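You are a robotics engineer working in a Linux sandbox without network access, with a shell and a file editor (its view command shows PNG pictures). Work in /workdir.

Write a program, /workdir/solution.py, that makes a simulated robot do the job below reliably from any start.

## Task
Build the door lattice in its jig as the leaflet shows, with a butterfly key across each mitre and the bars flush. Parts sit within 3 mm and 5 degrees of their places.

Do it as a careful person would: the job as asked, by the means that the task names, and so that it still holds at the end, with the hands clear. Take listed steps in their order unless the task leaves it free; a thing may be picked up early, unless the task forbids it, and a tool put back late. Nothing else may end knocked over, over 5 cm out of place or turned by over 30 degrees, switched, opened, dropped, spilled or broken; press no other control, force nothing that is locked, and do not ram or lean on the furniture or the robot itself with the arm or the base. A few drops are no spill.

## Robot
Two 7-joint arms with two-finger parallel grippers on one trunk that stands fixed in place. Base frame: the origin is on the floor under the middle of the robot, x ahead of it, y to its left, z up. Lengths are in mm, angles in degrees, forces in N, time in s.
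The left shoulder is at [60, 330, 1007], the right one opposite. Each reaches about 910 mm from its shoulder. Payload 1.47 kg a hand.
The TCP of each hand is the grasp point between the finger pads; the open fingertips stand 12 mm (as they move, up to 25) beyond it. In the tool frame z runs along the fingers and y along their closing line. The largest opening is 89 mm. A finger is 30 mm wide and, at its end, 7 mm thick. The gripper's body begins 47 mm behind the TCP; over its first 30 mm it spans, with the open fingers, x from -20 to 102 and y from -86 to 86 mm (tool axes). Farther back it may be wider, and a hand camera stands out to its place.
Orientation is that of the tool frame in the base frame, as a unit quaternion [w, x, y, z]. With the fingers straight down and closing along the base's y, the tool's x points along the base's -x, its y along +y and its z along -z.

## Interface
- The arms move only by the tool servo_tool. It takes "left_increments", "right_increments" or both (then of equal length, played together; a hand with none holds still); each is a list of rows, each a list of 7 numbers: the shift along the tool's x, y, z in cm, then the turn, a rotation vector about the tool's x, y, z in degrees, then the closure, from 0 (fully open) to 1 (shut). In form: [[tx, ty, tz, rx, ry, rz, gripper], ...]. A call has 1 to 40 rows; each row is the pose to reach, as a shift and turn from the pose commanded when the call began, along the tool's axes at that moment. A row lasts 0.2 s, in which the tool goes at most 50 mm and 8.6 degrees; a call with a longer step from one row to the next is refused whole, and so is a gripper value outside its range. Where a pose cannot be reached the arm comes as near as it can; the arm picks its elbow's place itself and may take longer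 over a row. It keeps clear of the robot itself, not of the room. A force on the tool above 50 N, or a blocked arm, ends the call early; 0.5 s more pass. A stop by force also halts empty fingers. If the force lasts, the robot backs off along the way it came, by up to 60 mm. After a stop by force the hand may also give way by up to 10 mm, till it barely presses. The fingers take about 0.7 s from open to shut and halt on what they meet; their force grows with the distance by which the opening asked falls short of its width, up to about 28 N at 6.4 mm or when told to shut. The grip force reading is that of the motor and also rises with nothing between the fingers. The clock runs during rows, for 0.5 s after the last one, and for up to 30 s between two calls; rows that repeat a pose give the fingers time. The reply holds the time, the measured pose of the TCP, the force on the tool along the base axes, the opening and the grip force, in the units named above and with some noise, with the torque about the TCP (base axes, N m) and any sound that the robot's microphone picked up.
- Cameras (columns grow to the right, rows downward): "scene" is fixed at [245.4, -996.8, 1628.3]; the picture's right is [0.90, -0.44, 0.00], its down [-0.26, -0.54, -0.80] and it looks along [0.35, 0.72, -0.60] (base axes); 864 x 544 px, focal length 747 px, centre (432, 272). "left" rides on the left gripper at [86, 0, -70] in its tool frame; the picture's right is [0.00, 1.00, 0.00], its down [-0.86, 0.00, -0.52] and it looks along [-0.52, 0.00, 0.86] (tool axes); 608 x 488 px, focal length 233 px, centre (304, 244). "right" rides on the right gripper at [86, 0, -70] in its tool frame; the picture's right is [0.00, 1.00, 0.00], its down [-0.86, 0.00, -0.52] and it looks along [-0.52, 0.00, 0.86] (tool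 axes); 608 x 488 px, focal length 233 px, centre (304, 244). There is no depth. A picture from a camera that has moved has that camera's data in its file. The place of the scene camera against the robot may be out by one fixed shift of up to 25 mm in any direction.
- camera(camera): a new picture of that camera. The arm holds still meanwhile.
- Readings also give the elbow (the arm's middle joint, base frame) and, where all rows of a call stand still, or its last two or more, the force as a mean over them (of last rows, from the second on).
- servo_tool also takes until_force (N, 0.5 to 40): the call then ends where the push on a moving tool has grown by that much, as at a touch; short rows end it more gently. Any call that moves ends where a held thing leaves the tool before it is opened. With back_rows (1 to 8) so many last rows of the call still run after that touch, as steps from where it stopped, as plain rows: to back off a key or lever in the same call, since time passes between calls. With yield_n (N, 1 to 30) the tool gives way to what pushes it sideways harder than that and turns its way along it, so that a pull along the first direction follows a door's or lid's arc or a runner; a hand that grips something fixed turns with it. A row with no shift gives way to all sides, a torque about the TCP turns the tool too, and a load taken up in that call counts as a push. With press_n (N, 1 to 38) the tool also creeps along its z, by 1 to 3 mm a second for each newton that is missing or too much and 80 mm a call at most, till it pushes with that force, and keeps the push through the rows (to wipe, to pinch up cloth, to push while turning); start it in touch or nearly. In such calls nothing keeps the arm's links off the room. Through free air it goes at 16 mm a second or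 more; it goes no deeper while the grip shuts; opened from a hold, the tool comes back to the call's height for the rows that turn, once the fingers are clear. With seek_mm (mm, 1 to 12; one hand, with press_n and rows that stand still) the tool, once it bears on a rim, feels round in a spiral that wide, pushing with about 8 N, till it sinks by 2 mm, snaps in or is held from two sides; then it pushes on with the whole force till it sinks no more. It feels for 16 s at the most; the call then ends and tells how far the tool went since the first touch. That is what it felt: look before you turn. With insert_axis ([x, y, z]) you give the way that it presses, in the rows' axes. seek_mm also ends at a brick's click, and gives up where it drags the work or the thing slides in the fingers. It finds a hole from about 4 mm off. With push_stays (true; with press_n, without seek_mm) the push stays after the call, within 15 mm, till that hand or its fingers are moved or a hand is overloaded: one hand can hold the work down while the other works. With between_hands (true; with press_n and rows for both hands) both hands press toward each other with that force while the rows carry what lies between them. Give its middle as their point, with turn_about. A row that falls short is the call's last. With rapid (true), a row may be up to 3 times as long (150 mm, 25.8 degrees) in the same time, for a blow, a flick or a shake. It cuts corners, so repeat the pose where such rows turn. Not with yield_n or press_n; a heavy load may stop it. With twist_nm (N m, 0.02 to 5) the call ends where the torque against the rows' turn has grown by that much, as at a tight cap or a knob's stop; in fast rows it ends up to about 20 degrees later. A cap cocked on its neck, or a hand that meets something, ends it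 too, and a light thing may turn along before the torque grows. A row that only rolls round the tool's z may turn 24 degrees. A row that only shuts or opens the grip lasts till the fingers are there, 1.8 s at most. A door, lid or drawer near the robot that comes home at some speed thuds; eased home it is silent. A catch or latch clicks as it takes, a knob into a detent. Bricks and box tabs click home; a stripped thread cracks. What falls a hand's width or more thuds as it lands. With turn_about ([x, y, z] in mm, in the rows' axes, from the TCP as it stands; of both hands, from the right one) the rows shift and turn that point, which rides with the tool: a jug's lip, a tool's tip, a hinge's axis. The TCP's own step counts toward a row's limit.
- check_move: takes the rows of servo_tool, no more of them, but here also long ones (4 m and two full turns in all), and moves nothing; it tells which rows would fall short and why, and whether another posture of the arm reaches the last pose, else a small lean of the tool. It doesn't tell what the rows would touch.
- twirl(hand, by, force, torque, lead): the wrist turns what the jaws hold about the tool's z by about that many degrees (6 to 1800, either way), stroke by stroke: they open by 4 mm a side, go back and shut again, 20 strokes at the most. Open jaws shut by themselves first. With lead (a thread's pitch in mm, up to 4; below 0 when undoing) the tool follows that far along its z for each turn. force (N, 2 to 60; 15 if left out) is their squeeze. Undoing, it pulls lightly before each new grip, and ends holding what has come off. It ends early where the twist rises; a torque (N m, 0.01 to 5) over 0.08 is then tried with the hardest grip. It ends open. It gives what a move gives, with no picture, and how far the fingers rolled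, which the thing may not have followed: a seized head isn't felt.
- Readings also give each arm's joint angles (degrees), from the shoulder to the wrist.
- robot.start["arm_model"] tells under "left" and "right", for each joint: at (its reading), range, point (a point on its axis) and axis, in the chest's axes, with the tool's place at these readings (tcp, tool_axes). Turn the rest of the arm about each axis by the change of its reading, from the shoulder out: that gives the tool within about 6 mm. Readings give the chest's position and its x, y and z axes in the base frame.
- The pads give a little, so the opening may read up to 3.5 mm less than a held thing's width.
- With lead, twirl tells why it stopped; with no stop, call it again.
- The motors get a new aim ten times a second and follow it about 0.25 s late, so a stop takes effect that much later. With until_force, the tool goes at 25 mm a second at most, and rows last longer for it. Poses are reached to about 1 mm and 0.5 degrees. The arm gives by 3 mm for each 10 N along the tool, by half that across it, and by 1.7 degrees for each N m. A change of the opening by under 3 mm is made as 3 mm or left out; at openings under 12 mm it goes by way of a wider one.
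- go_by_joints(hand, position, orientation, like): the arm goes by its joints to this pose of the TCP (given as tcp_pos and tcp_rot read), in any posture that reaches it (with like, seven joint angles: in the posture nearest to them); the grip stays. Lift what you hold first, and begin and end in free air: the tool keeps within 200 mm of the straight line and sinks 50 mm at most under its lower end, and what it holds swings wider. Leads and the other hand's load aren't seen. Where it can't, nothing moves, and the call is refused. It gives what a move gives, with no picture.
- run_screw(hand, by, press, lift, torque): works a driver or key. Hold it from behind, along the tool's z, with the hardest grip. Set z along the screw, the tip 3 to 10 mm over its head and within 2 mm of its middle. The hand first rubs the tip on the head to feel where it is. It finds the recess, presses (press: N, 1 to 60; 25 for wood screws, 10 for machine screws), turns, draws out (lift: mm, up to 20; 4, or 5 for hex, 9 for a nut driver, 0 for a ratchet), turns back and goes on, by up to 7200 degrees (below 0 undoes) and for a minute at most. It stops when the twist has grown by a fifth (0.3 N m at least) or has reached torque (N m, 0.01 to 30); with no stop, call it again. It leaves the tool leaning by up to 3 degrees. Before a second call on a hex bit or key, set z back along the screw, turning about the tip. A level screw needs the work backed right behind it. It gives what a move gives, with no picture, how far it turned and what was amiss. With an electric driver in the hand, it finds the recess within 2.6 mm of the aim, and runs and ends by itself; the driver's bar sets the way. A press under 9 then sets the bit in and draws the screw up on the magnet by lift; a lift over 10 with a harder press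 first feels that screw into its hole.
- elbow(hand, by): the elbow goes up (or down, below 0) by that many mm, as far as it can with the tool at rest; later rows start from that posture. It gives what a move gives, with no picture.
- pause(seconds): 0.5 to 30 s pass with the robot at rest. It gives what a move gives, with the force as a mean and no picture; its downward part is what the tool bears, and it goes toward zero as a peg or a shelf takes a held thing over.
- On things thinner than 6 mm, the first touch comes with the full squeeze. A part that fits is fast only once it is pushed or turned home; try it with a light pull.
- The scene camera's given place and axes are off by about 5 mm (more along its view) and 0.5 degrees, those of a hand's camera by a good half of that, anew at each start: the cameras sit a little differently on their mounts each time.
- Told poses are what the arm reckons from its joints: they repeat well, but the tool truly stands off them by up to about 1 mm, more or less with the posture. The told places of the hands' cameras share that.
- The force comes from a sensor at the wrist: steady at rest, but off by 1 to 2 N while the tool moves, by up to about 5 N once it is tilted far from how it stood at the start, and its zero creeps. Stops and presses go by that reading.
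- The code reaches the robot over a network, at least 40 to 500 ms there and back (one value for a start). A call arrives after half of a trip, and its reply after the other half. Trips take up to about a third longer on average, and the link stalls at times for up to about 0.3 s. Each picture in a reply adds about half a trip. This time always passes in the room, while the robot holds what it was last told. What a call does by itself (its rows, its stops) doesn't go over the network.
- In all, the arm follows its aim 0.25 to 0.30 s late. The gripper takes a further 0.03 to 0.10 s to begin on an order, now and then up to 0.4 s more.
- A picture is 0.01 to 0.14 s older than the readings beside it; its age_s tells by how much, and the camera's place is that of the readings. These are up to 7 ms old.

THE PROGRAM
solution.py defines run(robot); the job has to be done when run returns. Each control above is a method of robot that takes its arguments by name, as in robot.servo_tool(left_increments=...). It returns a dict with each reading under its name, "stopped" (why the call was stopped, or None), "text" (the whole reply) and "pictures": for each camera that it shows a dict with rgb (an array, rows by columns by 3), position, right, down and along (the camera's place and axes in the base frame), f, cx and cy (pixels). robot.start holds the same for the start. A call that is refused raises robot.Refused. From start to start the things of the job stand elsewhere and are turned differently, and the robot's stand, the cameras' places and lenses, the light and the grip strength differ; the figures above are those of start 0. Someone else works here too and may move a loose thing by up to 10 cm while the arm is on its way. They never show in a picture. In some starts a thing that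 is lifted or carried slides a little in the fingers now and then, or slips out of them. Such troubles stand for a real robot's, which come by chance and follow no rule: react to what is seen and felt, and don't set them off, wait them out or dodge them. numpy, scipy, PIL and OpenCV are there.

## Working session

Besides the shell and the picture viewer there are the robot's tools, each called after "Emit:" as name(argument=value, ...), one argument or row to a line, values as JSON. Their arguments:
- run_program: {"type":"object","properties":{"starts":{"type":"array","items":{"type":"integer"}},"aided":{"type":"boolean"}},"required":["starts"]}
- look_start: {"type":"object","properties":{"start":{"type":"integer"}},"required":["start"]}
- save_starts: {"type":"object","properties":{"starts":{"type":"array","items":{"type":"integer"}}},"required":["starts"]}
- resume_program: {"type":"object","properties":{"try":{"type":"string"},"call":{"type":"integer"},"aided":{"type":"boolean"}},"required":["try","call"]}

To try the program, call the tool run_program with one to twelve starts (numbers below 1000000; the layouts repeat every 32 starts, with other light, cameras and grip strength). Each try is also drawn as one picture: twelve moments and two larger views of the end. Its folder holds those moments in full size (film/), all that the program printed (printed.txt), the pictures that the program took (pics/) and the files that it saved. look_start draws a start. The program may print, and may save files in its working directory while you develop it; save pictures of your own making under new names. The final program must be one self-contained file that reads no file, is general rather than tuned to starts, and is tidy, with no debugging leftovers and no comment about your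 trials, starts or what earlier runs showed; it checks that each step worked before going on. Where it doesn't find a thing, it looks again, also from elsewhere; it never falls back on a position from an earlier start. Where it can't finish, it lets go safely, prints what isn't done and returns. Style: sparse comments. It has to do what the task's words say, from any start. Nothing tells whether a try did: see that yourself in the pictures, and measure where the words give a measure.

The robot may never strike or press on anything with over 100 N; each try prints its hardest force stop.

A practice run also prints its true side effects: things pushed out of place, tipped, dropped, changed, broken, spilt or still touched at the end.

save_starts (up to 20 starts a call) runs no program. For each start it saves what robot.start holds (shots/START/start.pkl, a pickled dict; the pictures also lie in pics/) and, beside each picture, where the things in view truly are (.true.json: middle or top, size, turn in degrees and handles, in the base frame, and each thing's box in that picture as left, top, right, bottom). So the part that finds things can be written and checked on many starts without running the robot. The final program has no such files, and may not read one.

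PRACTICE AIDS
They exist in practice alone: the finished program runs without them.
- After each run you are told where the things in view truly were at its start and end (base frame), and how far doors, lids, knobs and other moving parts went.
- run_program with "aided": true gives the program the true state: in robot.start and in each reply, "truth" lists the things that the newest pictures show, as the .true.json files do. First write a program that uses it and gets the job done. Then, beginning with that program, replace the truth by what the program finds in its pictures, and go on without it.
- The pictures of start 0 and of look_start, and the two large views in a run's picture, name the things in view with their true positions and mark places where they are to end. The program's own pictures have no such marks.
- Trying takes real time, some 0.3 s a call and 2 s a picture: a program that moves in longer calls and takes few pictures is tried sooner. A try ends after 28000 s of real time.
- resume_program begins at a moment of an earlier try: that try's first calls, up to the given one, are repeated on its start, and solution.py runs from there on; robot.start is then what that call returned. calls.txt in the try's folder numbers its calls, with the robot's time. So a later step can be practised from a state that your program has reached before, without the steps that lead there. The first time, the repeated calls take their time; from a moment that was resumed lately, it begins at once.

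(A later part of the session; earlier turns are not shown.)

View /workdir/tmp/a.png

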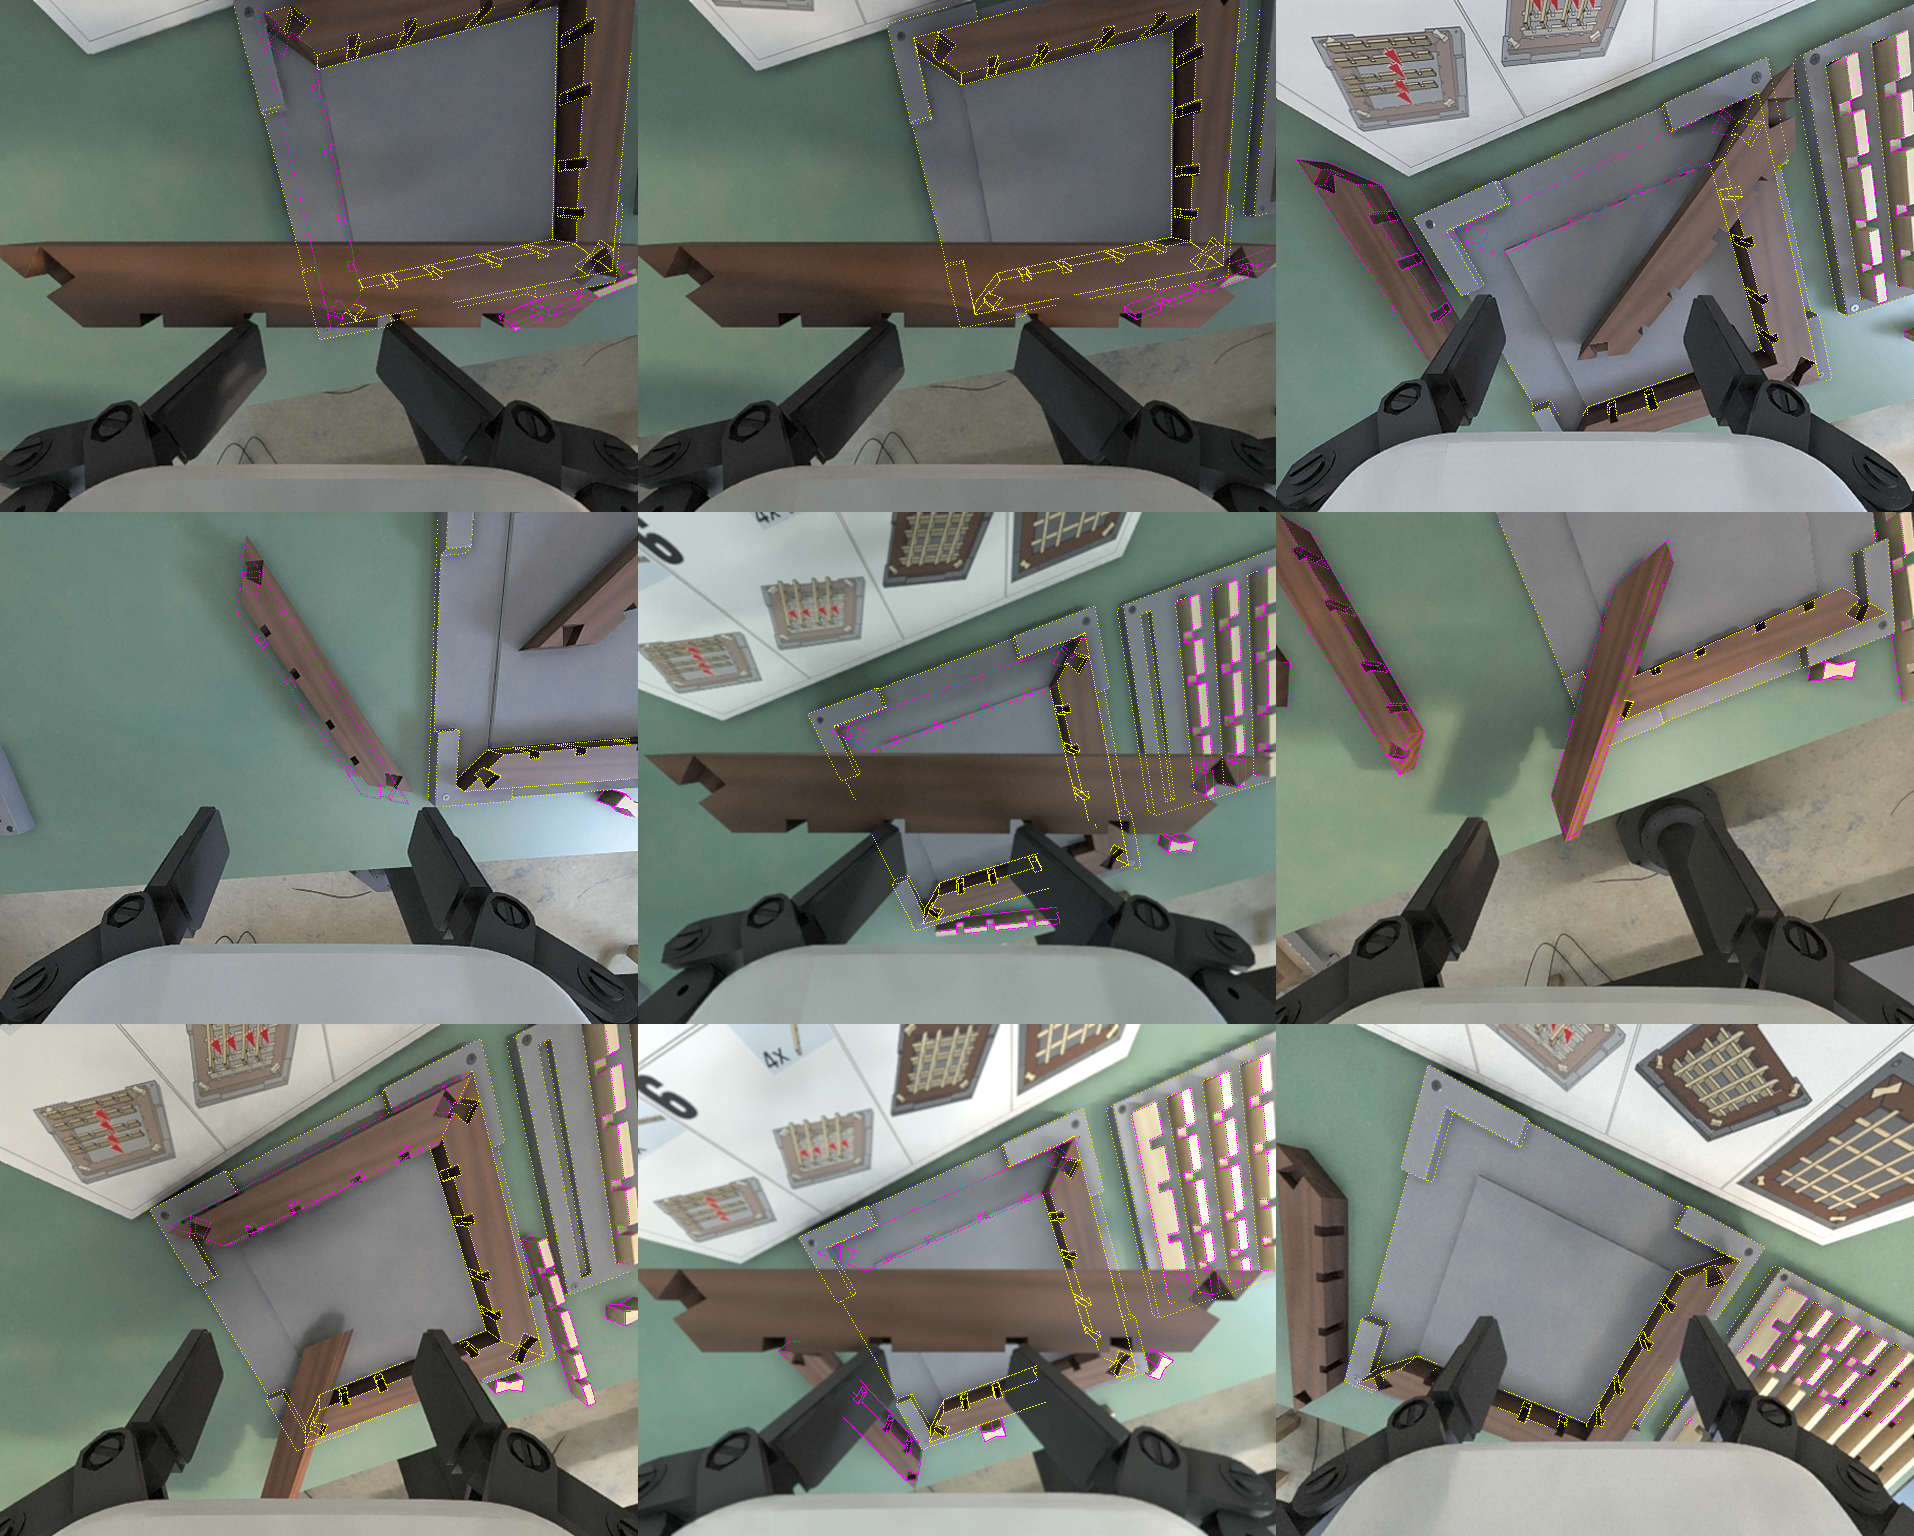

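```bash
cd /workdir && wc -l src/*.py && cat src/a_core.py src/b_vision.py
```

```text
  277 src/a_core.py
  202 src/b_vision.py
  164 src/c_find.py
  180 src/d_arm.py
  171 src/e_plan.py
  190 src/f_bench.py
  248 src/g_job.py
   33 src/z_run.py
 1465 total
"""Builds the door lattice in its jig: rails, butterfly keys, lower bars, upper bars.

Poses are 4x4 matrices in the base frame (mm); angles are in degrees. A part's own frame has
its origin in the middle of its underside, x along its length and z up.
"""
import collections
import contextlib
import functools
import itertools

import cv2
import numpy as np
from scipy.ndimage import gaussian_filter1d
from scipy.optimize import least_squares
from scipy.spatial import ConvexHull, cKDTree
from scipy.spatial.transform import Rotation

BENCH_HEIGHT = 740.0
JIG_HALF, JIG_FLOOR, JIG_PLATE = 145.0, 8.0, 11.0
FRAME_TOP = 30.0
RAIL_OFFSET = 109.0
BAR_LINES = (-66.0, -26.0, 26.0, 66.0)
FULL_OPENING = 89.0
TRAVEL_HEIGHT = 58.0
CAMERA_PLACE, GAZE = np.array([86.0, 0, -70]), np.array([-0.28, 0, 0.96])
FIXTURES, BARS = ("jig", "rack"), ("lower bar", "upper bar")
BOX_EDGES = [(i + k, (i + 1) % 4 + k) for i in range(4) for k in (0, 4)] + [(i, i + 4) for i in range(4)]


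# Geometry

def frame(position=(0, 0, 0), turn=(0, 0, 0)):
    pose = np.eye(4)
    pose[:3, :3] = cv2.Rodrigues(np.radians(np.asarray(turn, float)))[0]
    pose[:3, 3] = position
    return pose


def flat(x, y, z, yaw=0.0):
    return frame((x, y, z), (0, 0, yaw))


def leaning(position, heading, lean):
    """Tool pose with the fingers pointing down and, by the lean, toward the heading."""
    return flat(*position, heading) @ frame(turn=(0, -lean, 0)) @ np.diag([1.0, -1, -1, 1])


def inv(pose):
    return np.linalg.inv(pose)


def apply(pose, points):
    return np.asarray(points, float) @ pose[:3, :3].T + pose[:3, 3]


def raised(pose, height):
    return frame((0, 0, height)) @ pose


def turn_of(pose):
    return Rotation.from_matrix(pose[:3, :3]).as_rotvec(degrees=True)


def yaw_of(pose):
    return np.degrees(np.arctan2(pose[1, 0], pose[0, 0]))


def heading_of(tool):
    return np.degrees(np.arctan2(tool[0, 1], -tool[1, 1]))


def apart(a, b):
    step = inv(a) @ b
    return np.linalg.norm(step[:3, 3]), np.linalg.norm(turn_of(step))


def between(a, b, share):
    step = inv(a) @ b
    return a @ frame(step[:3, 3] * share, turn_of(step) * share)


def wrap(angle):
    return (angle + 180) % 360 - 180


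def unit(vectors):
    return vectors / np.linalg.norm(vectors, axis=-1, keepdims=True).clip(1e-12)


def box(x0, x1, y0, y1, z0, z1):
    return [(x0, y0), (x1, y0), (x1, y1), (x0, y1)], z0, z1


def corners_of(prisms):
    return np.array([[(*xy, z) for z in (z0, z1) for xy in outline]
                     for outline, z0, z1 in prisms], float)


def half_spaces(corners):
    a, b, c = (corners[:, i] for i in ([0, 1, 2, 3, 0, 4], [1, 2, 3, 0, 1, 5], [4, 5, 6, 7, 2, 6]))
    normals = unit(np.cross(b - a, c - a))
    normals *= np.sign(((a - corners.mean(1, keepdims=True)) * normals).sum(2, keepdims=True))
    return normals, (normals * a).sum(2)


def rays_hit(points, directions, normals, offsets):
    size = (len(points), *offsets.shape)
    normals = normals.reshape(-1, 3).T
    rate = (directions @ normals).reshape(size)
    rate[np.abs(rate) < 1e-9] = 1e-9
    reach = (offsets - (points @ normals).reshape(size)) / rate
    return (np.where(rate < 0, reach, 0).max(2) < np.where(rate > 0, reach, 1e9).min(2)).any(1)


class Shape:
    """A solid made of four-sided prisms, with sample points along its true edges."""

    def __init__(self, prisms, spacing):
        self.corners = corners_of(prisms)
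        self.low, self.high = self.corners.min((0, 1)), self.corners.max((0, 1))
        self.hull = corners_of([box(*np.column_stack([self.low, self.high]).ravel())])[0]
        self.faces, self.hull_faces = half_spaces(self.corners), half_spaces(self.hull[None])
        points, tangents = [], []
        for corner, (i, j) in itertools.product(self.corners, BOX_EDGES):
            count = max(1, int(np.linalg.norm(corner[j] - corner[i]) / spacing))
            points += [corner[i] + (corner[j] - corner[i]) * (k + 0.5) / count for k in range(count)]
            tangents += [corner[j] - corner[i]] * count
        points, tangents = np.array(points), unit(np.array(tangents))
        u = unit(np.cross(tangents, [0.3, 0.5, 0.81]))
        v = np.cross(tangents, u)
        probes = np.array([np.cos(a) * u + np.sin(a) * v for a in np.arange(24) * np.pi / 12])
        inside = np.array([self.contains(points + 0.03 * probe) for probe in probes])
        solid, outward = inside.sum(0), -unit((probes * inside[..., None]).sum(0))
        keep = np.flatnonzero((solid != 12) & (solid < 24))
        doubles = cKDTree(points[keep]).query_pairs(0.4 * spacing, output_type="ndarray")
        keep = np.delete(keep, doubles[:, 1])
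        self.points, self.tangents, self.outward = points[keep], tangents[keep], outward[keep]
        self.convex = solid[keep] < 12

    def contains(self, points):
        normals, offsets = self.faces
        depth = (points @ normals.reshape(-1, 3).T).reshape(len(points), *offsets.shape)
        return (depth <= offsets + 1e-9).all(2).any(1)

    def hides(self, points, eye, skin):
        directions = unit(eye - points)
        hidden = rays_hit(points, directions, *self.hull_faces)
        hidden[hidden] = rays_hit(points[hidden], directions[hidden],
                                  self.faces[0], self.faces[1] - skin)
        return hidden


def jig_prisms():
    outer, inner, end, floor, top = 144.75, 125.5, 70.2, 7.6, 16.6
    prisms = [box(-outer, outer, -outer, outer, 0, floor)]
    for a, b in itertools.product((1, -1), repeat=2):
        prisms += [box(a * inner, a * outer, b * end, b * outer, floor, top),
                   box(a * end, a * inner, b * inner, b * outer, floor, top)]
    return prisms


def rack_prisms():
    half_x, half_y, slot, floor, top = 112.8, 130.8, 100.25, 5.0, 9.6
    walls = [-half_y, *(32 * (k - 3.5) + s * 5 for k in range(8) for s in (-1, 1)), half_y]
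    return ([box(-half_x, half_x, -half_y, half_y, 0, floor)]
            + [box(s * slot, s * half_x, -half_y, half_y, floor, top) for s in (1, -1)]
            + [box(-slot, slot, a, b, floor, top) for a, b in zip(walls[::2], walls[1::2])])


def teeth(half_length, half_gap):
    ends = [-half_length, *(line + s * half_gap for line in BAR_LINES for s in (-1, 1)), half_length]
    return list(zip(ends[::2], ends[1::2]))


def rail_prisms():
    """The side with the pockets faces +y."""
    top, socket_floor, end = 22.0, 14.0, 70.33
    prisms = [box(-end, end, -16, 10, 0, top), box(-end, end, 10, 16, 0, 4)]
    prisms += [box(a, b, 10, 16, 4, top) for a, b in teeth(end, 4.33)[1:-1]]
    tip, heel = np.array([124.8, -16]), np.array([92.8, 16])
    along, inward, middle = unit(heel - tip), unit(np.array([-1.0, -1])), (tip + heel) / 2
    waist = [middle + s * 4.92 * along for s in (-1, 1)]
    wing = [middle + s * 8.4 * along + 14.2 * inward for s in (-1, 1)]
    foot = (wing[0][0], -16)
    pieces = [([(end, -16), tip, heel, (end, 16)], 0, socket_floor),
              ([foot, tip, waist[0], wing[0]], socket_floor, top),
              ([(end, -16), foot, wing[0], wing[1]], socket_floor, top),
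              ([wing[1], waist[1], heel, (end, 16)], socket_floor, top),
              ([(end, -16), wing[1], (end, 16), (end, 0)], socket_floor, top)]
    return prisms + [(np.array(outline) * (s, 1), z0, z1) for s in (1, -1) for outline, z0, z1 in pieces]


def key_prisms():
    return [([(0, -4.42), (s * 13.85, -7.8), (s * 13.85, 7.8), (0, 4.42)], 0.2, 16.8) for s in (1, -1)]


def bar_prisms(notches_up):
    spine, comb = ((0.1, 8.7), (8.7, 17.9)) if notches_up else ((9.3, 17.9), (0.1, 9.3))
    return ([box(-98.15, 98.15, -3.96, 3.96, *spine)]
            + [box(a, b, -3.96, 3.96, *comb) for a, b in teeth(98.15, 4.58)])


SHAPES = {"jig": Shape(jig_prisms(), 3.0), "rack": Shape(rack_prisms(), 3.5),
          "rail": Shape(rail_prisms(), 1.8), "key": Shape(key_prisms(), 0.9),
          "lower bar": Shape(bar_prisms(True), 1.5), "upper bar": Shape(bar_prisms(False), 1.5)}
TOPPLED = {"rail": ((90, 0, 0), (-90, 0, 0), (180, 0, 0)), "key": ((90, 0, 0), (0, 90, 0)),
           "lower bar": ((90, 0, 0), (180, 0, 0)), "upper bar": ((90, 0, 0), (180, 0, 0))}


class Thing:
    def __init__(self, kind, pose, settled=False):
        self.kind, self.pose, self.settled = kind, pose, settled

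    @property
    def shape(self):
        return SHAPES[self.kind]

    @property
    def hull(self):
        return apply(self.pose, self.shape.hull)

    @property
    def pale(self):
        return self.kind in ("key", *BARS)

    @property
    def up(self):
        """The thing's own axis that points up most nearly."""
        rise = self.pose[2, :3]
        return np.sign(rise) * (np.arange(3) == np.abs(rise).argmax())

    @property
    def plain(self):
        """Whether a face without notches is on top."""
        return self.kind != "key" and self.up[2] == (1 if self.kind == "upper bar" else -1)

    def crisp(self, index):
        """Which of these edge samples lie neither in a corner nor low down, where shadows blur them."""
        levels = self.shape.hull @ self.up
        floor = levels.max() - 3.5 if self.pale else levels.min() + 1
        return self.shape.convex[index] & (self.shape.points[index] @ self.up > floor)


def resting(kind, turn):
    """Pose of a part that is turned over like this and rests centred on the origin."""
    corners = apply(frame(turn=turn), SHAPES[kind].hull)
    return frame((*-corners.mean(0)[:2], -round(corners[:, 2].min())), turn)


def like_poses(kind, pose):
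    """The poses at which a part takes up the same room as at this one."""
    turns = [(0, 0, 0), (0, 0, 180), (180, 0, 0), (0, 180, 0)][:{"rail": 1, "key": 4}.get(kind, 2)]
    return [pose @ resting(kind, turn) for turn in turns]


def offsets(part, goal):
    """How far the part's corners are from where they belong: sideways at most, and in height at most."""
    gaps = min((part.hull - apply(pose, part.shape.hull) for pose in like_poses(part.kind, goal)),
               key=np.linalg.norm)
    return np.linalg.norm(gaps[:, :2], axis=1).max(), gaps[:, 2].max()


def tip_length(opening):
    return np.interp(opening, [0, 18, 36, 53, 71, 89], [25.0, 25.5, 24.7, 22.6, 18.6, 12.5])


def hand_boxes(opening):
    """Pads, ribs, links, body and camera of a hand, in its tool frame."""
    tip, inner = tip_length(opening), opening / 2
    boxes = []
    for s in (1, -1):
        boxes += [box(-15, 15, s * inner, s * (inner + 6.6), tip - 42, tip),
                  box(-8.5, 8.5, s * inner, s * (inner + 12.5), tip - 42, tip - 7),
                  box(-17, 17, s * inner, s * (inner + 20), tip - 55, tip - 36),
                  box(-18, 18, s * inner, s * min(86, inner + 58), -47, tip - 54)]
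    return boxes + [box(-24, 28, -65, 65, -77, -47), box(-38, 38, -65, 65, -150, -77),
                    box(66, 104, -20, 20, -100, -58), box(-50, 50, -50, 50, -330, -150)]


# Fitting shapes to the edges in pictures

JIG_TO_HOUSING = np.array([0.771, 0.775, 0.835])
IN_PLANE = (2, 2, 0.02, 0.02, 0.01, 1)
ON_LEVEL, NEAR_LEVEL, ANYHOW = (9, 9, 0.3, 0, 0, 9), (9, 9, 9, 0.5, 0.5, 9), (9, 9, 9, 9, 9, 9)


class Shot:
    """A picture of a hand camera, with the best known pose of that camera."""

    def __init__(self, picture, camera, mount, opening):
        self.image = np.asarray(picture["rgb"], np.float32)
        self.focal, self.centre = picture["f"], np.array([picture["cx"], picture["cy"]]) - 0.5
        self.camera, self.mount, self.opening = camera, mount, opening
        rows, columns = self.image.shape[:2]
        housing = self.image[-rows // 15:-3, 3 * columns // 8:5 * columns // 8]
        self.grey = np.median(housing, axis=(0, 1)).clip(20) * JIG_TO_HOUSING
        mask = np.ones(self.image.shape[:2], np.uint8)
        mask[2:-2, 2:-2] = 0
        for corners in corners_of(hand_boxes(opening)[:9]):
            outline = self.project(apply(self.tool, corners)).astype(np.int32)
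            cv2.fillConvexPoly(mask, cv2.convexHull(outline), 1)
        self.free = cv2.dilate(mask, np.ones((11, 11))) == 0

    @property
    def tool(self):
        return self.camera @ inv(self.mount)

    @property
    def eye(self):
        return self.camera[:3, 3]

    def project(self, points):
        local = (points - self.eye) @ self.camera[:3, :3]
        return self.centre + self.focal * local[..., :2] / local[..., 2:].clip(1.0)

    def sees(self, pixels):
        column, row = np.moveaxis(np.rint(pixels).astype(int), -1, 0)
        rows, columns = self.free.shape
        return self.free[row.clip(0, rows - 1), column.clip(0, columns - 1)]

    def sample(self, pixels, method=cv2.INTER_CUBIC):
        pixels = pixels.astype(np.float32)
        return cv2.remap(self.image, pixels[..., 0], pixels[..., 1], method,
                         borderMode=cv2.BORDER_REPLICATE)

    def trace(self, points, tangents):
        pixels = self.project(points)
        along = unit(self.project(points + 0.1 * tangents) - pixels)
        return pixels, along, along[:, ::-1] * (1, -1)

    def in_sight(self, points, owner, things):
        index = np.flatnonzero(self.sees(self.project(points)))
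        for other in things:
            if len(index):
                local = inv(other.pose)
                index = index[~other.shape.hides(apply(local, points[index]), apply(local, self.eye),
                                                 0.02 if other is owner else 0.0)]
        return index

    def clear_edges(self, things, wanted):
        """For each wanted thing, its edge samples that are in sight and apart from other edges."""
        spans = {t: self.project(apply(t.pose, t.shape.hull)) for t in things}

        def overlap(a, b):
            return (spans[a].min(0) < spans[b].max(0) + 4).all() and (spans[b].min(0) < spans[a].max(0) + 4).all()

        visible, traces = {}, []
        for thing in things:
            if any(overlap(thing, other) and (thing.pale or not other.pale) for other in wanted):
                points = apply(thing.pose, thing.shape.points)
                index = self.in_sight(points, thing, [t for t in things if overlap(t, thing)])
                visible[thing] = index
                traces.append(self.trace(points[index], thing.shape.tangents[index] @ thing.pose[:3, :3].T))
        pixels, _, normals = (np.vstack(column) for column in zip(*traces))
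        alone = np.ones(len(pixels), bool)
        pairs = cKDTree(pixels).query_pairs(3.0, output_type="ndarray")
        for own, other in (pairs.T, pairs.T[::-1]):
            gap = pixels[own] - pixels[other]
            across = np.abs((gap * normals[own]).sum(1))
            alike = np.abs((normals[own] * normals[other]).sum(1)) > 0.6
            alone[own[(across > 0.5) & (alike | ((gap ** 2).sum(1) - across ** 2 < 1))]] = False
        parts = np.split(alone, np.cumsum([len(index) for index in visible.values()])[:-1])
        return {t: index[ok] for (t, index), ok in zip(visible.items(), parts) if t in wanted}

    def match(self, points, tangents, span):
        """Offset (px) from each edge sample to the edge nearby, its weight, and px per mm of shift."""
        pixels, along, normals = self.trace(points, tangents)
        steps = np.arange(-span - 2.5, span + 2.6, 0.5)
        line = pixels[:, None] + steps[:, None] * normals[:, None]
        profile = sum(self.sample(line + k * along[:, None]) for k in (-1, 0, 1)) / 3
        slope = 2 * np.linalg.norm(gaussian_filter1d(profile, 1.3, axis=1, order=1), axis=2)
        peaks = (slope >= np.roll(slope, 1, 1)) & (slope > np.roll(slope, -1, 1)) & (np.abs(steps) <= span)
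        best = (slope * peaks * np.exp(-0.85 * (steps / span) ** 2)).argmax(1).clip(1, len(steps) - 2)
        rows = np.arange(len(best))
        before, peak, after = (slope[rows, best + k] for k in (-1, 0, 1))
        offset = steps[best] + (0.25 * (before - after) / np.minimum(before - 2 * peak + after, -1e-6)).clip(-1, 1)
        weight = np.where(peaks[rows, best] & (peak > 3.5), np.minimum(peak / 15, 1), 0)
        axes = self.camera[:3, :3]
        depth = (points - self.eye) @ axes[:, 2]
        gain = np.column_stack([self.focal * normals, -((pixels - self.centre) * normals).sum(1)])
        return offset, weight, gain / depth[:, None] @ axes.T


def match_edges(shot, thing, index, span):
    """Points, offsets (px), weights, px per mm of shift, and px per mm that the thing seems to swell."""
    shape, axes = thing.shape, thing.pose[:3, :3]
    points = apply(thing.pose, shape.points[index])
    offset, weight, gain = shot.match(points, shape.tangents[index] @ axes.T, span)
    weight = weight * np.where(thing.crisp(index), 1.0, 0.25)
    return points, offset, weight, gain, (gain * (shape.outward[index] @ axes.T)).sum(1)


def robust_step(pivot, prior, freedom, matches, span, sign=1):
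    """The motion about the pivot that best closes the matched offsets."""
    points, offset, weight, gain, swell = (np.concatenate(column) for column in zip(*matches))
    gain = sign * gain @ pivot[:3, :3]
    slope = np.column_stack([gain, np.radians(np.cross(apply(inv(pivot), points), gain)), swell])
    gone = inv(prior) @ pivot
    gone, stiffness = np.r_[gone[:3, 3], turn_of(gone), 0], np.maximum((*freedom, 0.5), 1e-4) ** -2.0
    step = np.zeros(7)
    for scale in np.geomspace(span, max(0.3, span / 5), 6):
        trust = weight / (1 + ((offset - slope @ step) / scale) ** 2)
        step = np.linalg.solve(slope.T @ (slope * trust[:, None]) + np.diag(stiffness),
                               slope.T @ (trust * offset) - stiffness * gone)
    return pivot @ frame(step[:3], step[3:6]) @ inv(pivot)


def fit_thing(thing, shots, things, freedom, spans=(5, 3, 2, 1.5), pivot=None):
    """Moves the thing onto its edges; freedom is the spread of shifts and turns at the pivot."""
    things = [t for t in things if t is not thing] + [thing]
    if pivot is None:
        pivot = flat(*thing.hull.mean(0), yaw_of(thing.pose))
    prior = pivot
    for count, span in enumerate(spans):
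        if count % 2 == 0:
            seen = [(shot, shot.clear_edges(things, [thing])[thing]) for shot in shots]
            seen = [(shot, index) for shot, index in seen if len(index)]
        if not seen:
            return 0.0
        motion = robust_step(pivot, prior, freedom, [match_edges(s, thing, i, span) for s, i in seen], span)
        thing.pose, pivot = motion @ thing.pose, motion @ pivot
    return support(thing, seen)


def support(thing, seen):
    """Share of the expected edges that are there, for the worse of two edge directions."""
    found, crosswise = [], []
    for shot, index in seen:
        _, offset, weight, gain, _ = match_edges(shot, thing, index, 3)
        crisp, across = thing.crisp(index), np.abs(thing.shape.tangents[index, 0]) < 0.9
        leeway = 0.25 + 0.008 * across * np.abs(thing.shape.points[index, 0])
        near = np.abs(offset) < 0.55 + leeway * np.linalg.norm(gain, axis=1)
        found += list((near & (weight > 0))[crisp])
        crosswise += list(across[crisp])
    found, crosswise = np.array(found, bool), np.array(crosswise, bool)
    shares = [found[group].mean() for group in (crosswise, ~crosswise) if group.sum() > 2]
    return min(shares) if len(found) > 15 else 0.0


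def fit_camera(shot, things, landmarks):
    """Corrects the camera's pose by things whose places are settled."""
    seen = []
    for thing, index in shot.clear_edges(things, landmarks).items():
        rays = apply(thing.pose, thing.shape.points[index]) - shot.eye
        index = index[unit(rays)[:, 2] < -0.45]
        if len(index) > 20:
            seen.append((thing, index))
    start, freedom = shot.camera, (0.5, 0.5, 0.5, 0.04, 0.04, 0.04)
    for span in (4, 3, 2, 1.5) if seen else ():
        matches = [match_edges(shot, thing, index, span) for thing, index in seen]
        shot.camera = robust_step(shot.camera, start, freedom, matches, span, -1) @ shot.camera


def fit_mount(shots, jig):
    """The error of a camera's told pose, from several views of the jig, which is located too."""
    told, values = [shot.camera for shot in shots], np.zeros(10)

    def misfit(values, views):
        error, place = frame(values[:3], values[3:6]), jig.pose @ flat(*values[6:])
        gaps = [inv(place) @ camera @ error @ seen for camera, seen in views]
        return np.concatenate([values[:3] / 4, values[3:6] / 0.4]
                              + [np.r_[gap[:3, 3] / 0.2, turn_of(gap) / 0.06] for gap in gaps])

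    for spans in ((10, 7, 4, 3, 2, 1.5), (4, 3, 2, 1.5), (2, 1.5)):
        views = []
        for shot, camera in zip(shots, told):
            shot.camera = camera @ frame(values[:3], values[3:6])
            seen = Thing("jig", jig.pose @ flat(*values[6:]))
            if fit_thing(seen, [shot], [], (8, 8, 8, 0.7, 0.7, 0.7), spans) > 0.65:
                views.append((camera, inv(shot.camera) @ seen.pose))
        if len(views) < 3:
            return None
        fit = least_squares(misfit, values, loss="soft_l1", args=(views,))
        values = fit.x
    print('mount', len(views), values.round(2), 'rms', np.sqrt((fit.fun[6:].reshape(-1, 6) ** 2).mean(0)).round(2))  # DBG
    if len(views) < 5 or np.abs(fit.fun).mean() > 3:
        return None
    jig.pose = jig.pose @ flat(*values[6:])
    return frame(values[:3], values[3:6])
```

```bash
cd /workdir && cat src/c_find.py src/d_arm.py
```

```text
# Finding things

def tint(kind, colours, grey):
    """From 0 to 1: how well colours, taken relative to the jig's grey, suit the kind."""
    red, green, blue = np.moveaxis(np.log(colours.clip(1) / grey), -1, 0)

    def ramp(value, low, high):
        return np.clip((value - low) / (high - low), 0, 1)

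    if kind in ("jig", "rack"):
        return ramp(red + blue - 2 * green, -0.22, -0.1) * ramp(np.abs(blue - red), 0.2, 0.1) * ramp(green, 0.55, 0.3)
    if kind == "rail":
        return ramp(red - green, 0.14, 0.28)
    glare = ramp(colours[..., 0], 235, 252)
    return ramp(red - blue + 0.13 * glare, 0.08, 0.22) * ramp(red - green, -0.12, 0.0) * ramp(green, -0.35, 0.15)


class TopView:
    """The pictures, laid together on a level plane."""

    def __init__(self, shots, kind, centre, half, height, cell):
        self.cell, self.origin = cell, np.subtract(centre, half)
        xs, ys = (np.arange(c - h, c + h, cell) for c, h in zip(centre, half))
        grid = np.stack([*np.meshgrid(xs, ys, indexing="ij"), np.full((len(xs), len(ys)), height)], -1)
        layers, total = np.zeros((*grid.shape[:2], 3)), np.zeros(grid.shape[:2])
        for shot in shots:
            pixels = shot.project(grid)
            weight = shot.sees(pixels) * (-unit(grid - shot.eye)[..., 2]) ** 6
            if not weight.any():
                continue
            colours = shot.sample(pixels, cv2.INTER_LINEAR)
            smooth = cv2.GaussianBlur(np.log(colours + 15), (0, 0), 0.9)
            slope = (cv2.Sobel(smooth, -1, 0, 1) + 1j * cv2.Sobel(smooth, -1, 1, 0)) / 8
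            doubled = (slope ** 2).sum(2)
            doubled /= np.abs(doubled) + 0.03 ** 2
            layers += weight[..., None] * np.dstack([tint(kind, colours, shot.grey), doubled.real, doubled.imag])
            total += weight
        layers /= total[..., None].clip(1e-9)
        self.tint, self.edges = layers[..., 0].astype(np.float32), layers[..., 1] + 1j * layers[..., 2]

    def at(self, layer, points):
        index = np.rint((points - self.origin) / self.cell).astype(int).clip(0, np.array(layer.shape) - 1)
        return layer[index[..., 0], index[..., 1]]


def footprint(shape, pose, cell, half):
    image = np.zeros((2 * half + 1, 2 * half + 1), np.uint8)
    for corners in apply(pose, shape.corners):
        outline = np.rint((corners[:, 1::-1] / cell + half) * 16).astype(np.int32)
        cv2.fillConvexPoly(image, cv2.convexHull(outline), 1, shift=4)
    return image


def likely_places(view, shape, lying, taken, most):
    """Places and yaws where a patch of the right tint has the thing's outline."""
    radius = np.linalg.norm(apply(lying, shape.hull)[:, :2], axis=1).max()
    half = int(radius / view.cell) + 4
    free = view.tint.copy()
    for thing in taken:
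        outline = (apply(thing.pose, thing.shape.hull)[:, :2] - view.origin)[:, ::-1] / view.cell
        cv2.fillConvexPoly(free, cv2.convexHull(np.rint(outline).astype(np.int32)), 0)
    best, yaws = np.zeros(free.shape), np.zeros(free.shape)
    for yaw in np.arange(-90, 90, 4 if radius > 50 else 15):
        inside = footprint(shape, flat(0, 0, 0, yaw) @ lying, view.cell, half)
        ring = cv2.dilate(inside, np.ones((5, 5))) - inside
        score = cv2.filter2D(free, -1, (inside / inside.sum() - 0.7 * ring / ring.sum()).astype(np.float32),
                             borderType=cv2.BORDER_CONSTANT)
        yaws[score > best] = yaw
        best = np.maximum(best, score)
    cells = np.dstack([*np.indices(best.shape), np.zeros(best.shape)]) * view.cell + (*view.origin, 0)
    size = np.abs(apply(lying, shape.hull)).max(0)[:2]
    for _ in range(most):
        peak = np.unravel_index(best.argmax(), best.shape)
        if best[peak] < 0.22:
            return
        place = flat(*cells[peak], yaws[peak])
        yield place
        best[(np.abs(apply(inv(place), cells)[..., :2]) < size + 7).all(2)] = 0


def snap_to_edges(shots, kind, place, lying):
    """The pose near this place at which the outline of the top face meets most edges."""
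    shape = SHAPES[kind]
    points, tangents = apply(lying, shape.points), shape.tangents @ lying[:3, :3].T
    top = np.flatnonzero((points[:, 2] > points[:, 2].max() - (4 if kind == "key" else 1))
                         & (np.abs(tangents[:, 2]) < 0.5))
    top = top[::1 + len(top) // 300]
    points, doubled = points[top], -(tangents[top, 0] + 1j * tangents[top, 1]) ** 2
    crosswise = np.abs(tangents[top, 0]) < 0.9
    weights = np.where(crosswise, 1 / max(crosswise.sum(), 1), 1 / max((~crosswise).sum(), 1))
    radius = np.linalg.norm(points[:, :2], axis=1).max()
    half = np.abs(points @ place[:3, :3].T).max(0)[:2] + 25
    view = TopView(shots, kind, place[:2, 3], half, place[2, 3] + points[:, 2].mean(), 1.0)
    shifts = np.array(list(itertools.product(range(-12, 13), range(-7, 8), [0]))) @ place[:3, :3].T
    yaws = np.arange(-5, 5.1, 0.5) if radius > 50 else np.arange(-90, 90, 4.0)
    if kind == "rail" or (radius > 50 and lying[2, 2] < 0.9):
        yaws = np.r_[yaws, yaws + 180]
    options = []
    for yaw in yaws:
        pose = place @ flat(0, 0, 0, yaw)
        edges = view.at(view.edges, (apply(pose, points) + shifts[:, None])[..., :2])
        scores = (edges @ (weights * np.conj(doubled * np.exp(2j * np.radians(yaw_of(pose)))))).real
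        options.append((scores.max(), frame(shifts[scores.argmax()]) @ pose @ lying))
    return max(options, key=lambda option: option[0])[1]


def best_shots(shots, thing):
    """Up to three pictures that show most of the thing from nearest by, the best one first."""
    points = apply(thing.pose, thing.shape.points[::10])
    worth = {shot: np.mean(shot.sees(shot.project(points)) / np.linalg.norm(points - shot.eye, axis=1) ** 3)
             for shot in shots}
    ranked = sorted(shots, key=worth.get, reverse=True)[:3]
    return [shot for shot in ranked if worth[shot] >= 0.3 * worth[ranked[0]]]


def likeness(thing, shots, things, unseen=0.0):
    """Fits the thing on its level; from 0 to 1, how well edges, colour and free room bear it out."""
    shape, up, others = thing.shape, thing.up, [other for other in things if other is not thing]
    top = (shape.points - 3 * shape.outward * (up == 0))[shape.points @ up > (shape.hull @ up).max() - 3.5]
    shares, weights = [], []
    for shot in best_shots(shots, thing):
        seen = Thing(thing.kind, thing.pose)
        share = fit_thing(seen, [shot], others, ON_LEVEL)
        face = apply(seen.pose, top)
        face = face[shot.in_sight(face, seen, others)]
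        if len(face) > 0.3 * len(top):
            thing.pose = thing.pose if shares else seen.pose
            colour = tint(thing.kind, shot.sample(shot.project(face[None])), shot.grey).mean()
            shares.append(min(share, 0.3 + colour) * (np.abs(seen.hull - thing.hull).max() < 6))
            weights.append((len(face) / np.linalg.norm(face.mean(0) - shot.eye)) ** 3)
    core = apply(thing.pose, shape.points - 3 * shape.outward)
    thing.note = np.round(shares, 2)  # DBG
    if not shares:
        return unseen
    if any(t.shape.contains(apply(inv(t.pose), core)).mean() > 0.05 for t in others):
        return 0.0
    return (max(shares) + np.average(shares, weights=weights)) / 2


def merit(option):
    """A plain top fits a notched one too, but not the other way round."""
    share, thing = option
    return share + 0.2 * (share > 0.8 and not thing.plain)


def candidates(kinds, shots, things, region, level, lying=np.eye(4), freedom=ON_LEVEL, most=14):
    """Likeness and pose of things of these like kinds, other than those known, at about this level."""
    shape, fixture = SHAPES[kinds[0]], kinds[0] in FIXTURES
    view = TopView(shots, kinds[0], *region, level + apply(lying, shape.hull)[:, 2].max(), 4.0 if fixture else 2.5)
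    taken = [t for t in things if (fixture or t.kind not in FIXTURES) and t.hull[:, 2].max() > level + 3]
    for place in likely_places(view, shape, lying, taken, most):
        place = raised(place, level)
        near = best_shots(shots, Thing(kinds[0], place @ lying))
        options = []
        for kind in kinds:
            thing = Thing(kind, snap_to_edges(near if freedom is ON_LEVEL else near[:1], kind, place, lying))
            if freedom is not ON_LEVEL:
                fit_thing(thing, near[:1], things, freedom, (6, 4, 3, 2))
                fit_thing(thing, near, things, freedom, (7, 5))
            options.append((likeness(thing, near, things), thing))
        for o in options: o[1].notes = [q[0] for q in options]  # DBG
        yield max(options, key=merit)


# Arms

class Trouble(Exception):
    """A step that didn't work out and may be tried again."""


class Arm:
    def __init__(self, robot, side):
        self.robot, self.side = robot, side
        self.sign = 1 if side == "left" else -1
        model, chest = robot.start["arm_model"][side], np.array(robot.start["chest position"])
        self.zero, self.limits = np.array(model["at"]), np.array(model["range"])
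        self.points, self.axes = np.array(model["point"]) + chest, unit(np.array(model["axis"]))
        self.rest = frame(model["tcp"] + chest, turn_of(np.array(model["tool_axes"]).T))
        self.shoulder = self.points[0]
        self.length = (np.linalg.norm(self.points[3] - self.shoulder)
                       + np.linalg.norm(self.points[4] - self.points[3]))
        wrist = apply(inv(self.rest), self.points[4])
        self.wrist_back, self.wrist_aside = -wrist[2], np.hypot(*wrist[:2])
        self.closure, self.told_mounts, self.mount_error = 0.0, [], np.eye(4)
        self.held, self.grip, self.width, self.snug = None, None, 0.0, False
        self.read(robot.start)
        self.aim = self.pose
        # Both turn true poses into the arm's own: over the whole bench, and where it last looked.
        self.bias, self.drift = np.eye(4), np.eye(4)

    def read(self, reply):
        w, x, y, z = reply[self.side + "_tcp_rot"]
        self.pose = frame(reply[self.side + "_tcp_pos"], Rotation.from_quat([x, y, z, w]).as_rotvec(degrees=True))
        self.joints = np.array(reply[self.side + "_joint angles"])
        self.opening, self.squeeze = reply[self.side + "_width"], reply[self.side + "_grasp_force"]
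        self.force = np.array(reply[self.side + "_ft_force"])  # DBG

    def arrive(self, reply, goal):
        """Takes in the reply to a move; tells why it was stopped, if it was."""
        self.read(reply)
        stopped, (distance, angle) = reply["stopped"], apart(self.pose, goal)
        self.aim = self.pose if stopped or distance > 2 or angle > 1 else goal
        if self.held and (abs(self.opening - self.width) > 3 or "left the tool" in (stopped or "")):
            self.held.pose = self.pose @ self.grip
            raise Trouble(f"the {self.held.kind} slipped out of the fingers")
        return stopped

    def forward(self, joints):
        motion, points, axes = np.eye(4), [], []
        for point, axis, angle in zip(self.points, self.axes, joints - self.zero):
            points.append(apply(motion, point))
            axes.append(motion[:3, :3] @ axis)
            link = frame(turn=axis * angle)
            link[:3, 3] = point - link[:3, :3] @ point
            motion = motion @ link
        return motion @ self.rest, np.array(points), np.array(axes)

    def slack(self, poses):
        """How far the arm is from being stretched straight at these tool poses."""
        along = poses[..., :3, 2]
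        offset = poses[..., :3, 3] - self.wrist_back * along - self.shoulder
        aside = np.linalg.norm(np.cross(offset, along), axis=-1) - self.wrist_aside
        return self.length - np.hypot((offset * along).sum(-1), aside)

    def twist(self, poses):
        """The tool's heading, counted from the direction in which the arm reaches."""
        offset = poses[..., :3, 3] - self.wrist_back * poses[..., :3, 2] - self.shoulder
        return wrap(heading_of(poses) - np.degrees(np.arctan2(offset[1], offset[0])))

    def posture(self, pose):
        """Joint angles that reach the pose with the elbow up and the wrist straight, or None."""
        offset = pose[:3, 3] - self.wrist_back * pose[:3, 2] - self.shoulder
        joints = np.array([np.degrees(np.arctan2(offset[1], offset[0])) * self.axes[0, 2], 25, 0, 95, 0, 50,
                           -self.twist(pose) * (self.axes[6] @ self.rest[:3, 2])])
        low, high = self.limits[:, 0] + 6, self.limits[:, 1] - 6
        low[3] = 27
        for count in range(50):
            reached, points, axes = self.forward(joints)
            error = np.r_[(pose - reached)[:3, 3] / 300, np.radians(turn_of(pose @ inv(reached)))]
            if count > 20 and np.abs(error).max() < 3e-4:
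                return joints
            slope = np.vstack([np.cross(axes, reached[:3, 3] - points).T / 300, axes.T])
            ease = -np.radians(joints) * (0, 0, 0.5, 0, 0.12, 0, 0) * (count < 20)
            step = ease + slope.T @ np.linalg.solve(slope @ slope.T + 1e-4 * np.eye(6), error - slope @ ease)
            joints = np.clip(joints + np.degrees(step) * min(1, 0.4 / (np.abs(step).max() + 1e-9)), low, high)
        return None

    def play(self, poses, **options):
        """Follows the poses, one a row."""
        rows = []
        for pose in poses:
            step = inv(self.aim) @ pose
            rows.append([float(v) for v in (*step[:3, 3] / 10, *turn_of(step), self.closure)])
        try:
            reply = self.robot.servo_tool(**{self.side + "_increments": rows}, **options)
        except self.robot.Refused as refusal:
            raise Trouble(f"a move was refused: {refusal}") from refusal
        return self.arrive(reply, poses[-1])

    def glide(self, *goals, stride=20.0, **options):
        """Goes straight from pose to pose, by stride mm a row."""
        poses = [self.aim]
        for goal in goals:
            distance, angle = apart(poses[-1], goal)
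            count = int(np.clip(max(distance / stride, angle / 6) + 1, 1, 38 // len(goals)))
            poses += [between(poses[-1], goal, k / count) for k in range(1, count + 1)]
        return self.play(poses[1:] + poses[-1:], **options)

    def open_to(self, opening):
        self.closure = float(np.clip(1 - opening / FULL_OPENING, 0, 1))
        self.play([self.aim] * 2)

    def let_go(self):
        """Opens the fingers a little; in a snug grip, not so far that their backs jam in the notches."""
        for spare in (1.9, 2.4, 2.2, 1.6, 2.7, 1.1) * 4 if self.snug else (4.4, 6):
            self.open_to(self.width + spare)
            if self.snug: dbg('loosen', round(self.opening - self.width, 1), spare, self.squeeze)  # DBG
            if self.squeeze < 1 and 0.25 < self.opening - self.width < (2.45 if self.snug else 9):
                return
            self.open_to(0)
        raise Trouble("the fingers don't come free")

    def work_down(self, seat, force, radius):
        """Lowers the tool to the seat and circles where it catches; gives the height that is left."""
        self.glide(raised(seat, -3), stride=2, until_force=5)
        for _ in range(3):
            left = self.pose[2, 3] - seat[2, 3]
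            dbg('   caught', round(left, 2), (self.pose - seat)[:2, 3], self.force)  # DBG
            if left < 1.3:
                break
            here = raised(seat, left - 1.2)
            circle = [frame((radius * np.cos(a), radius * np.sin(a), 0)) @ here for a in np.arange(14) / 2]
            self.play(circle + [here] * 2)
            self.glide(raised(seat, -3), stride=2, until_force=force)
            if self.pose[2, 3] - seat[2, 3] > left - 1:
                break
        return self.pose[2, 3] - seat[2, 3]

    def outline(self):
        """Corners of the hand and of what it holds, in the tool frame."""
        corners = corners_of(hand_boxes(self.opening)).reshape(-1, 3)
        return np.vstack([corners, apply(self.grip, self.held.shape.hull)]) if self.held else corners

    def sweep(self, goal):
        """The poses that a move by the joints passes through."""
        joints = self.posture(goal)
        if joints is None:
            raise Trouble("a pose is out of reach")
        return [self.forward(step)[0] for step in np.linspace(self.joints, joints, 11)]

    def swing(self, goal, splits=3):
        """Goes through free air by the joints, in pieces that keep near the straight line."""
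        poses = self.sweep(goal)
        lowest = np.array([apply(pose, self.outline())[:, 2].min() for pose in poses])
        sag = (np.linspace(lowest[0], lowest[-1], len(poses)) - lowest).max()
        bulge = poses[5][:3, 3] - (poses[0][:3, 3] + goal[:3, 3]) / 2
        turned = flat(0, 0, 0, wrap(np.diff([heading_of(pose) for pose in poses])).sum() / 2)
        middle = between(turned @ poses[0], inv(turned) @ goal, 0.5)
        middle[:3, 3] = poses[5][:3, 3] - bulge
        if splits and (sag > 7 or np.linalg.norm(bulge) > 25) and self.posture(middle) is not None:
            self.swing(middle, splits - 1)
            self.swing(goal, splits - 1)
            return
        x, y, z, w = (float(v) for v in Rotation.from_matrix(goal[:3, :3]).as_quat())
        try:
            stopped = self.arrive(self.robot.go_by_joints(
                hand=self.side, position=goal[:3, 3].tolist(), orientation=[w, x, y, z],
                like=self.posture(goal).tolist()), goal)
        except self.robot.Refused as e:
            dbg('refused', e, goal[:3, 3])  # DBG
            stopped = self.glide(middle, goal, stride=30)
        if stopped:
            raise Trouble(stopped)

    def shoot(self):
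        picture = self.robot.camera(camera=self.side)["pictures"][self.side]
        axes = np.array([picture["right"], picture["down"], picture["along"]]).T
        told = frame(picture["position"], turn_of(axes))
        mount = inv(self.pose) @ told
        self.told_mounts.append(np.r_[mount[:3, 3], turn_of(mount)])
        mount = frame(*np.median(self.told_mounts, axis=0).reshape(2, 3))
        return Shot(picture, inv(self.bias) @ told @ self.mount_error, mount @ self.mount_error, self.opening)
```

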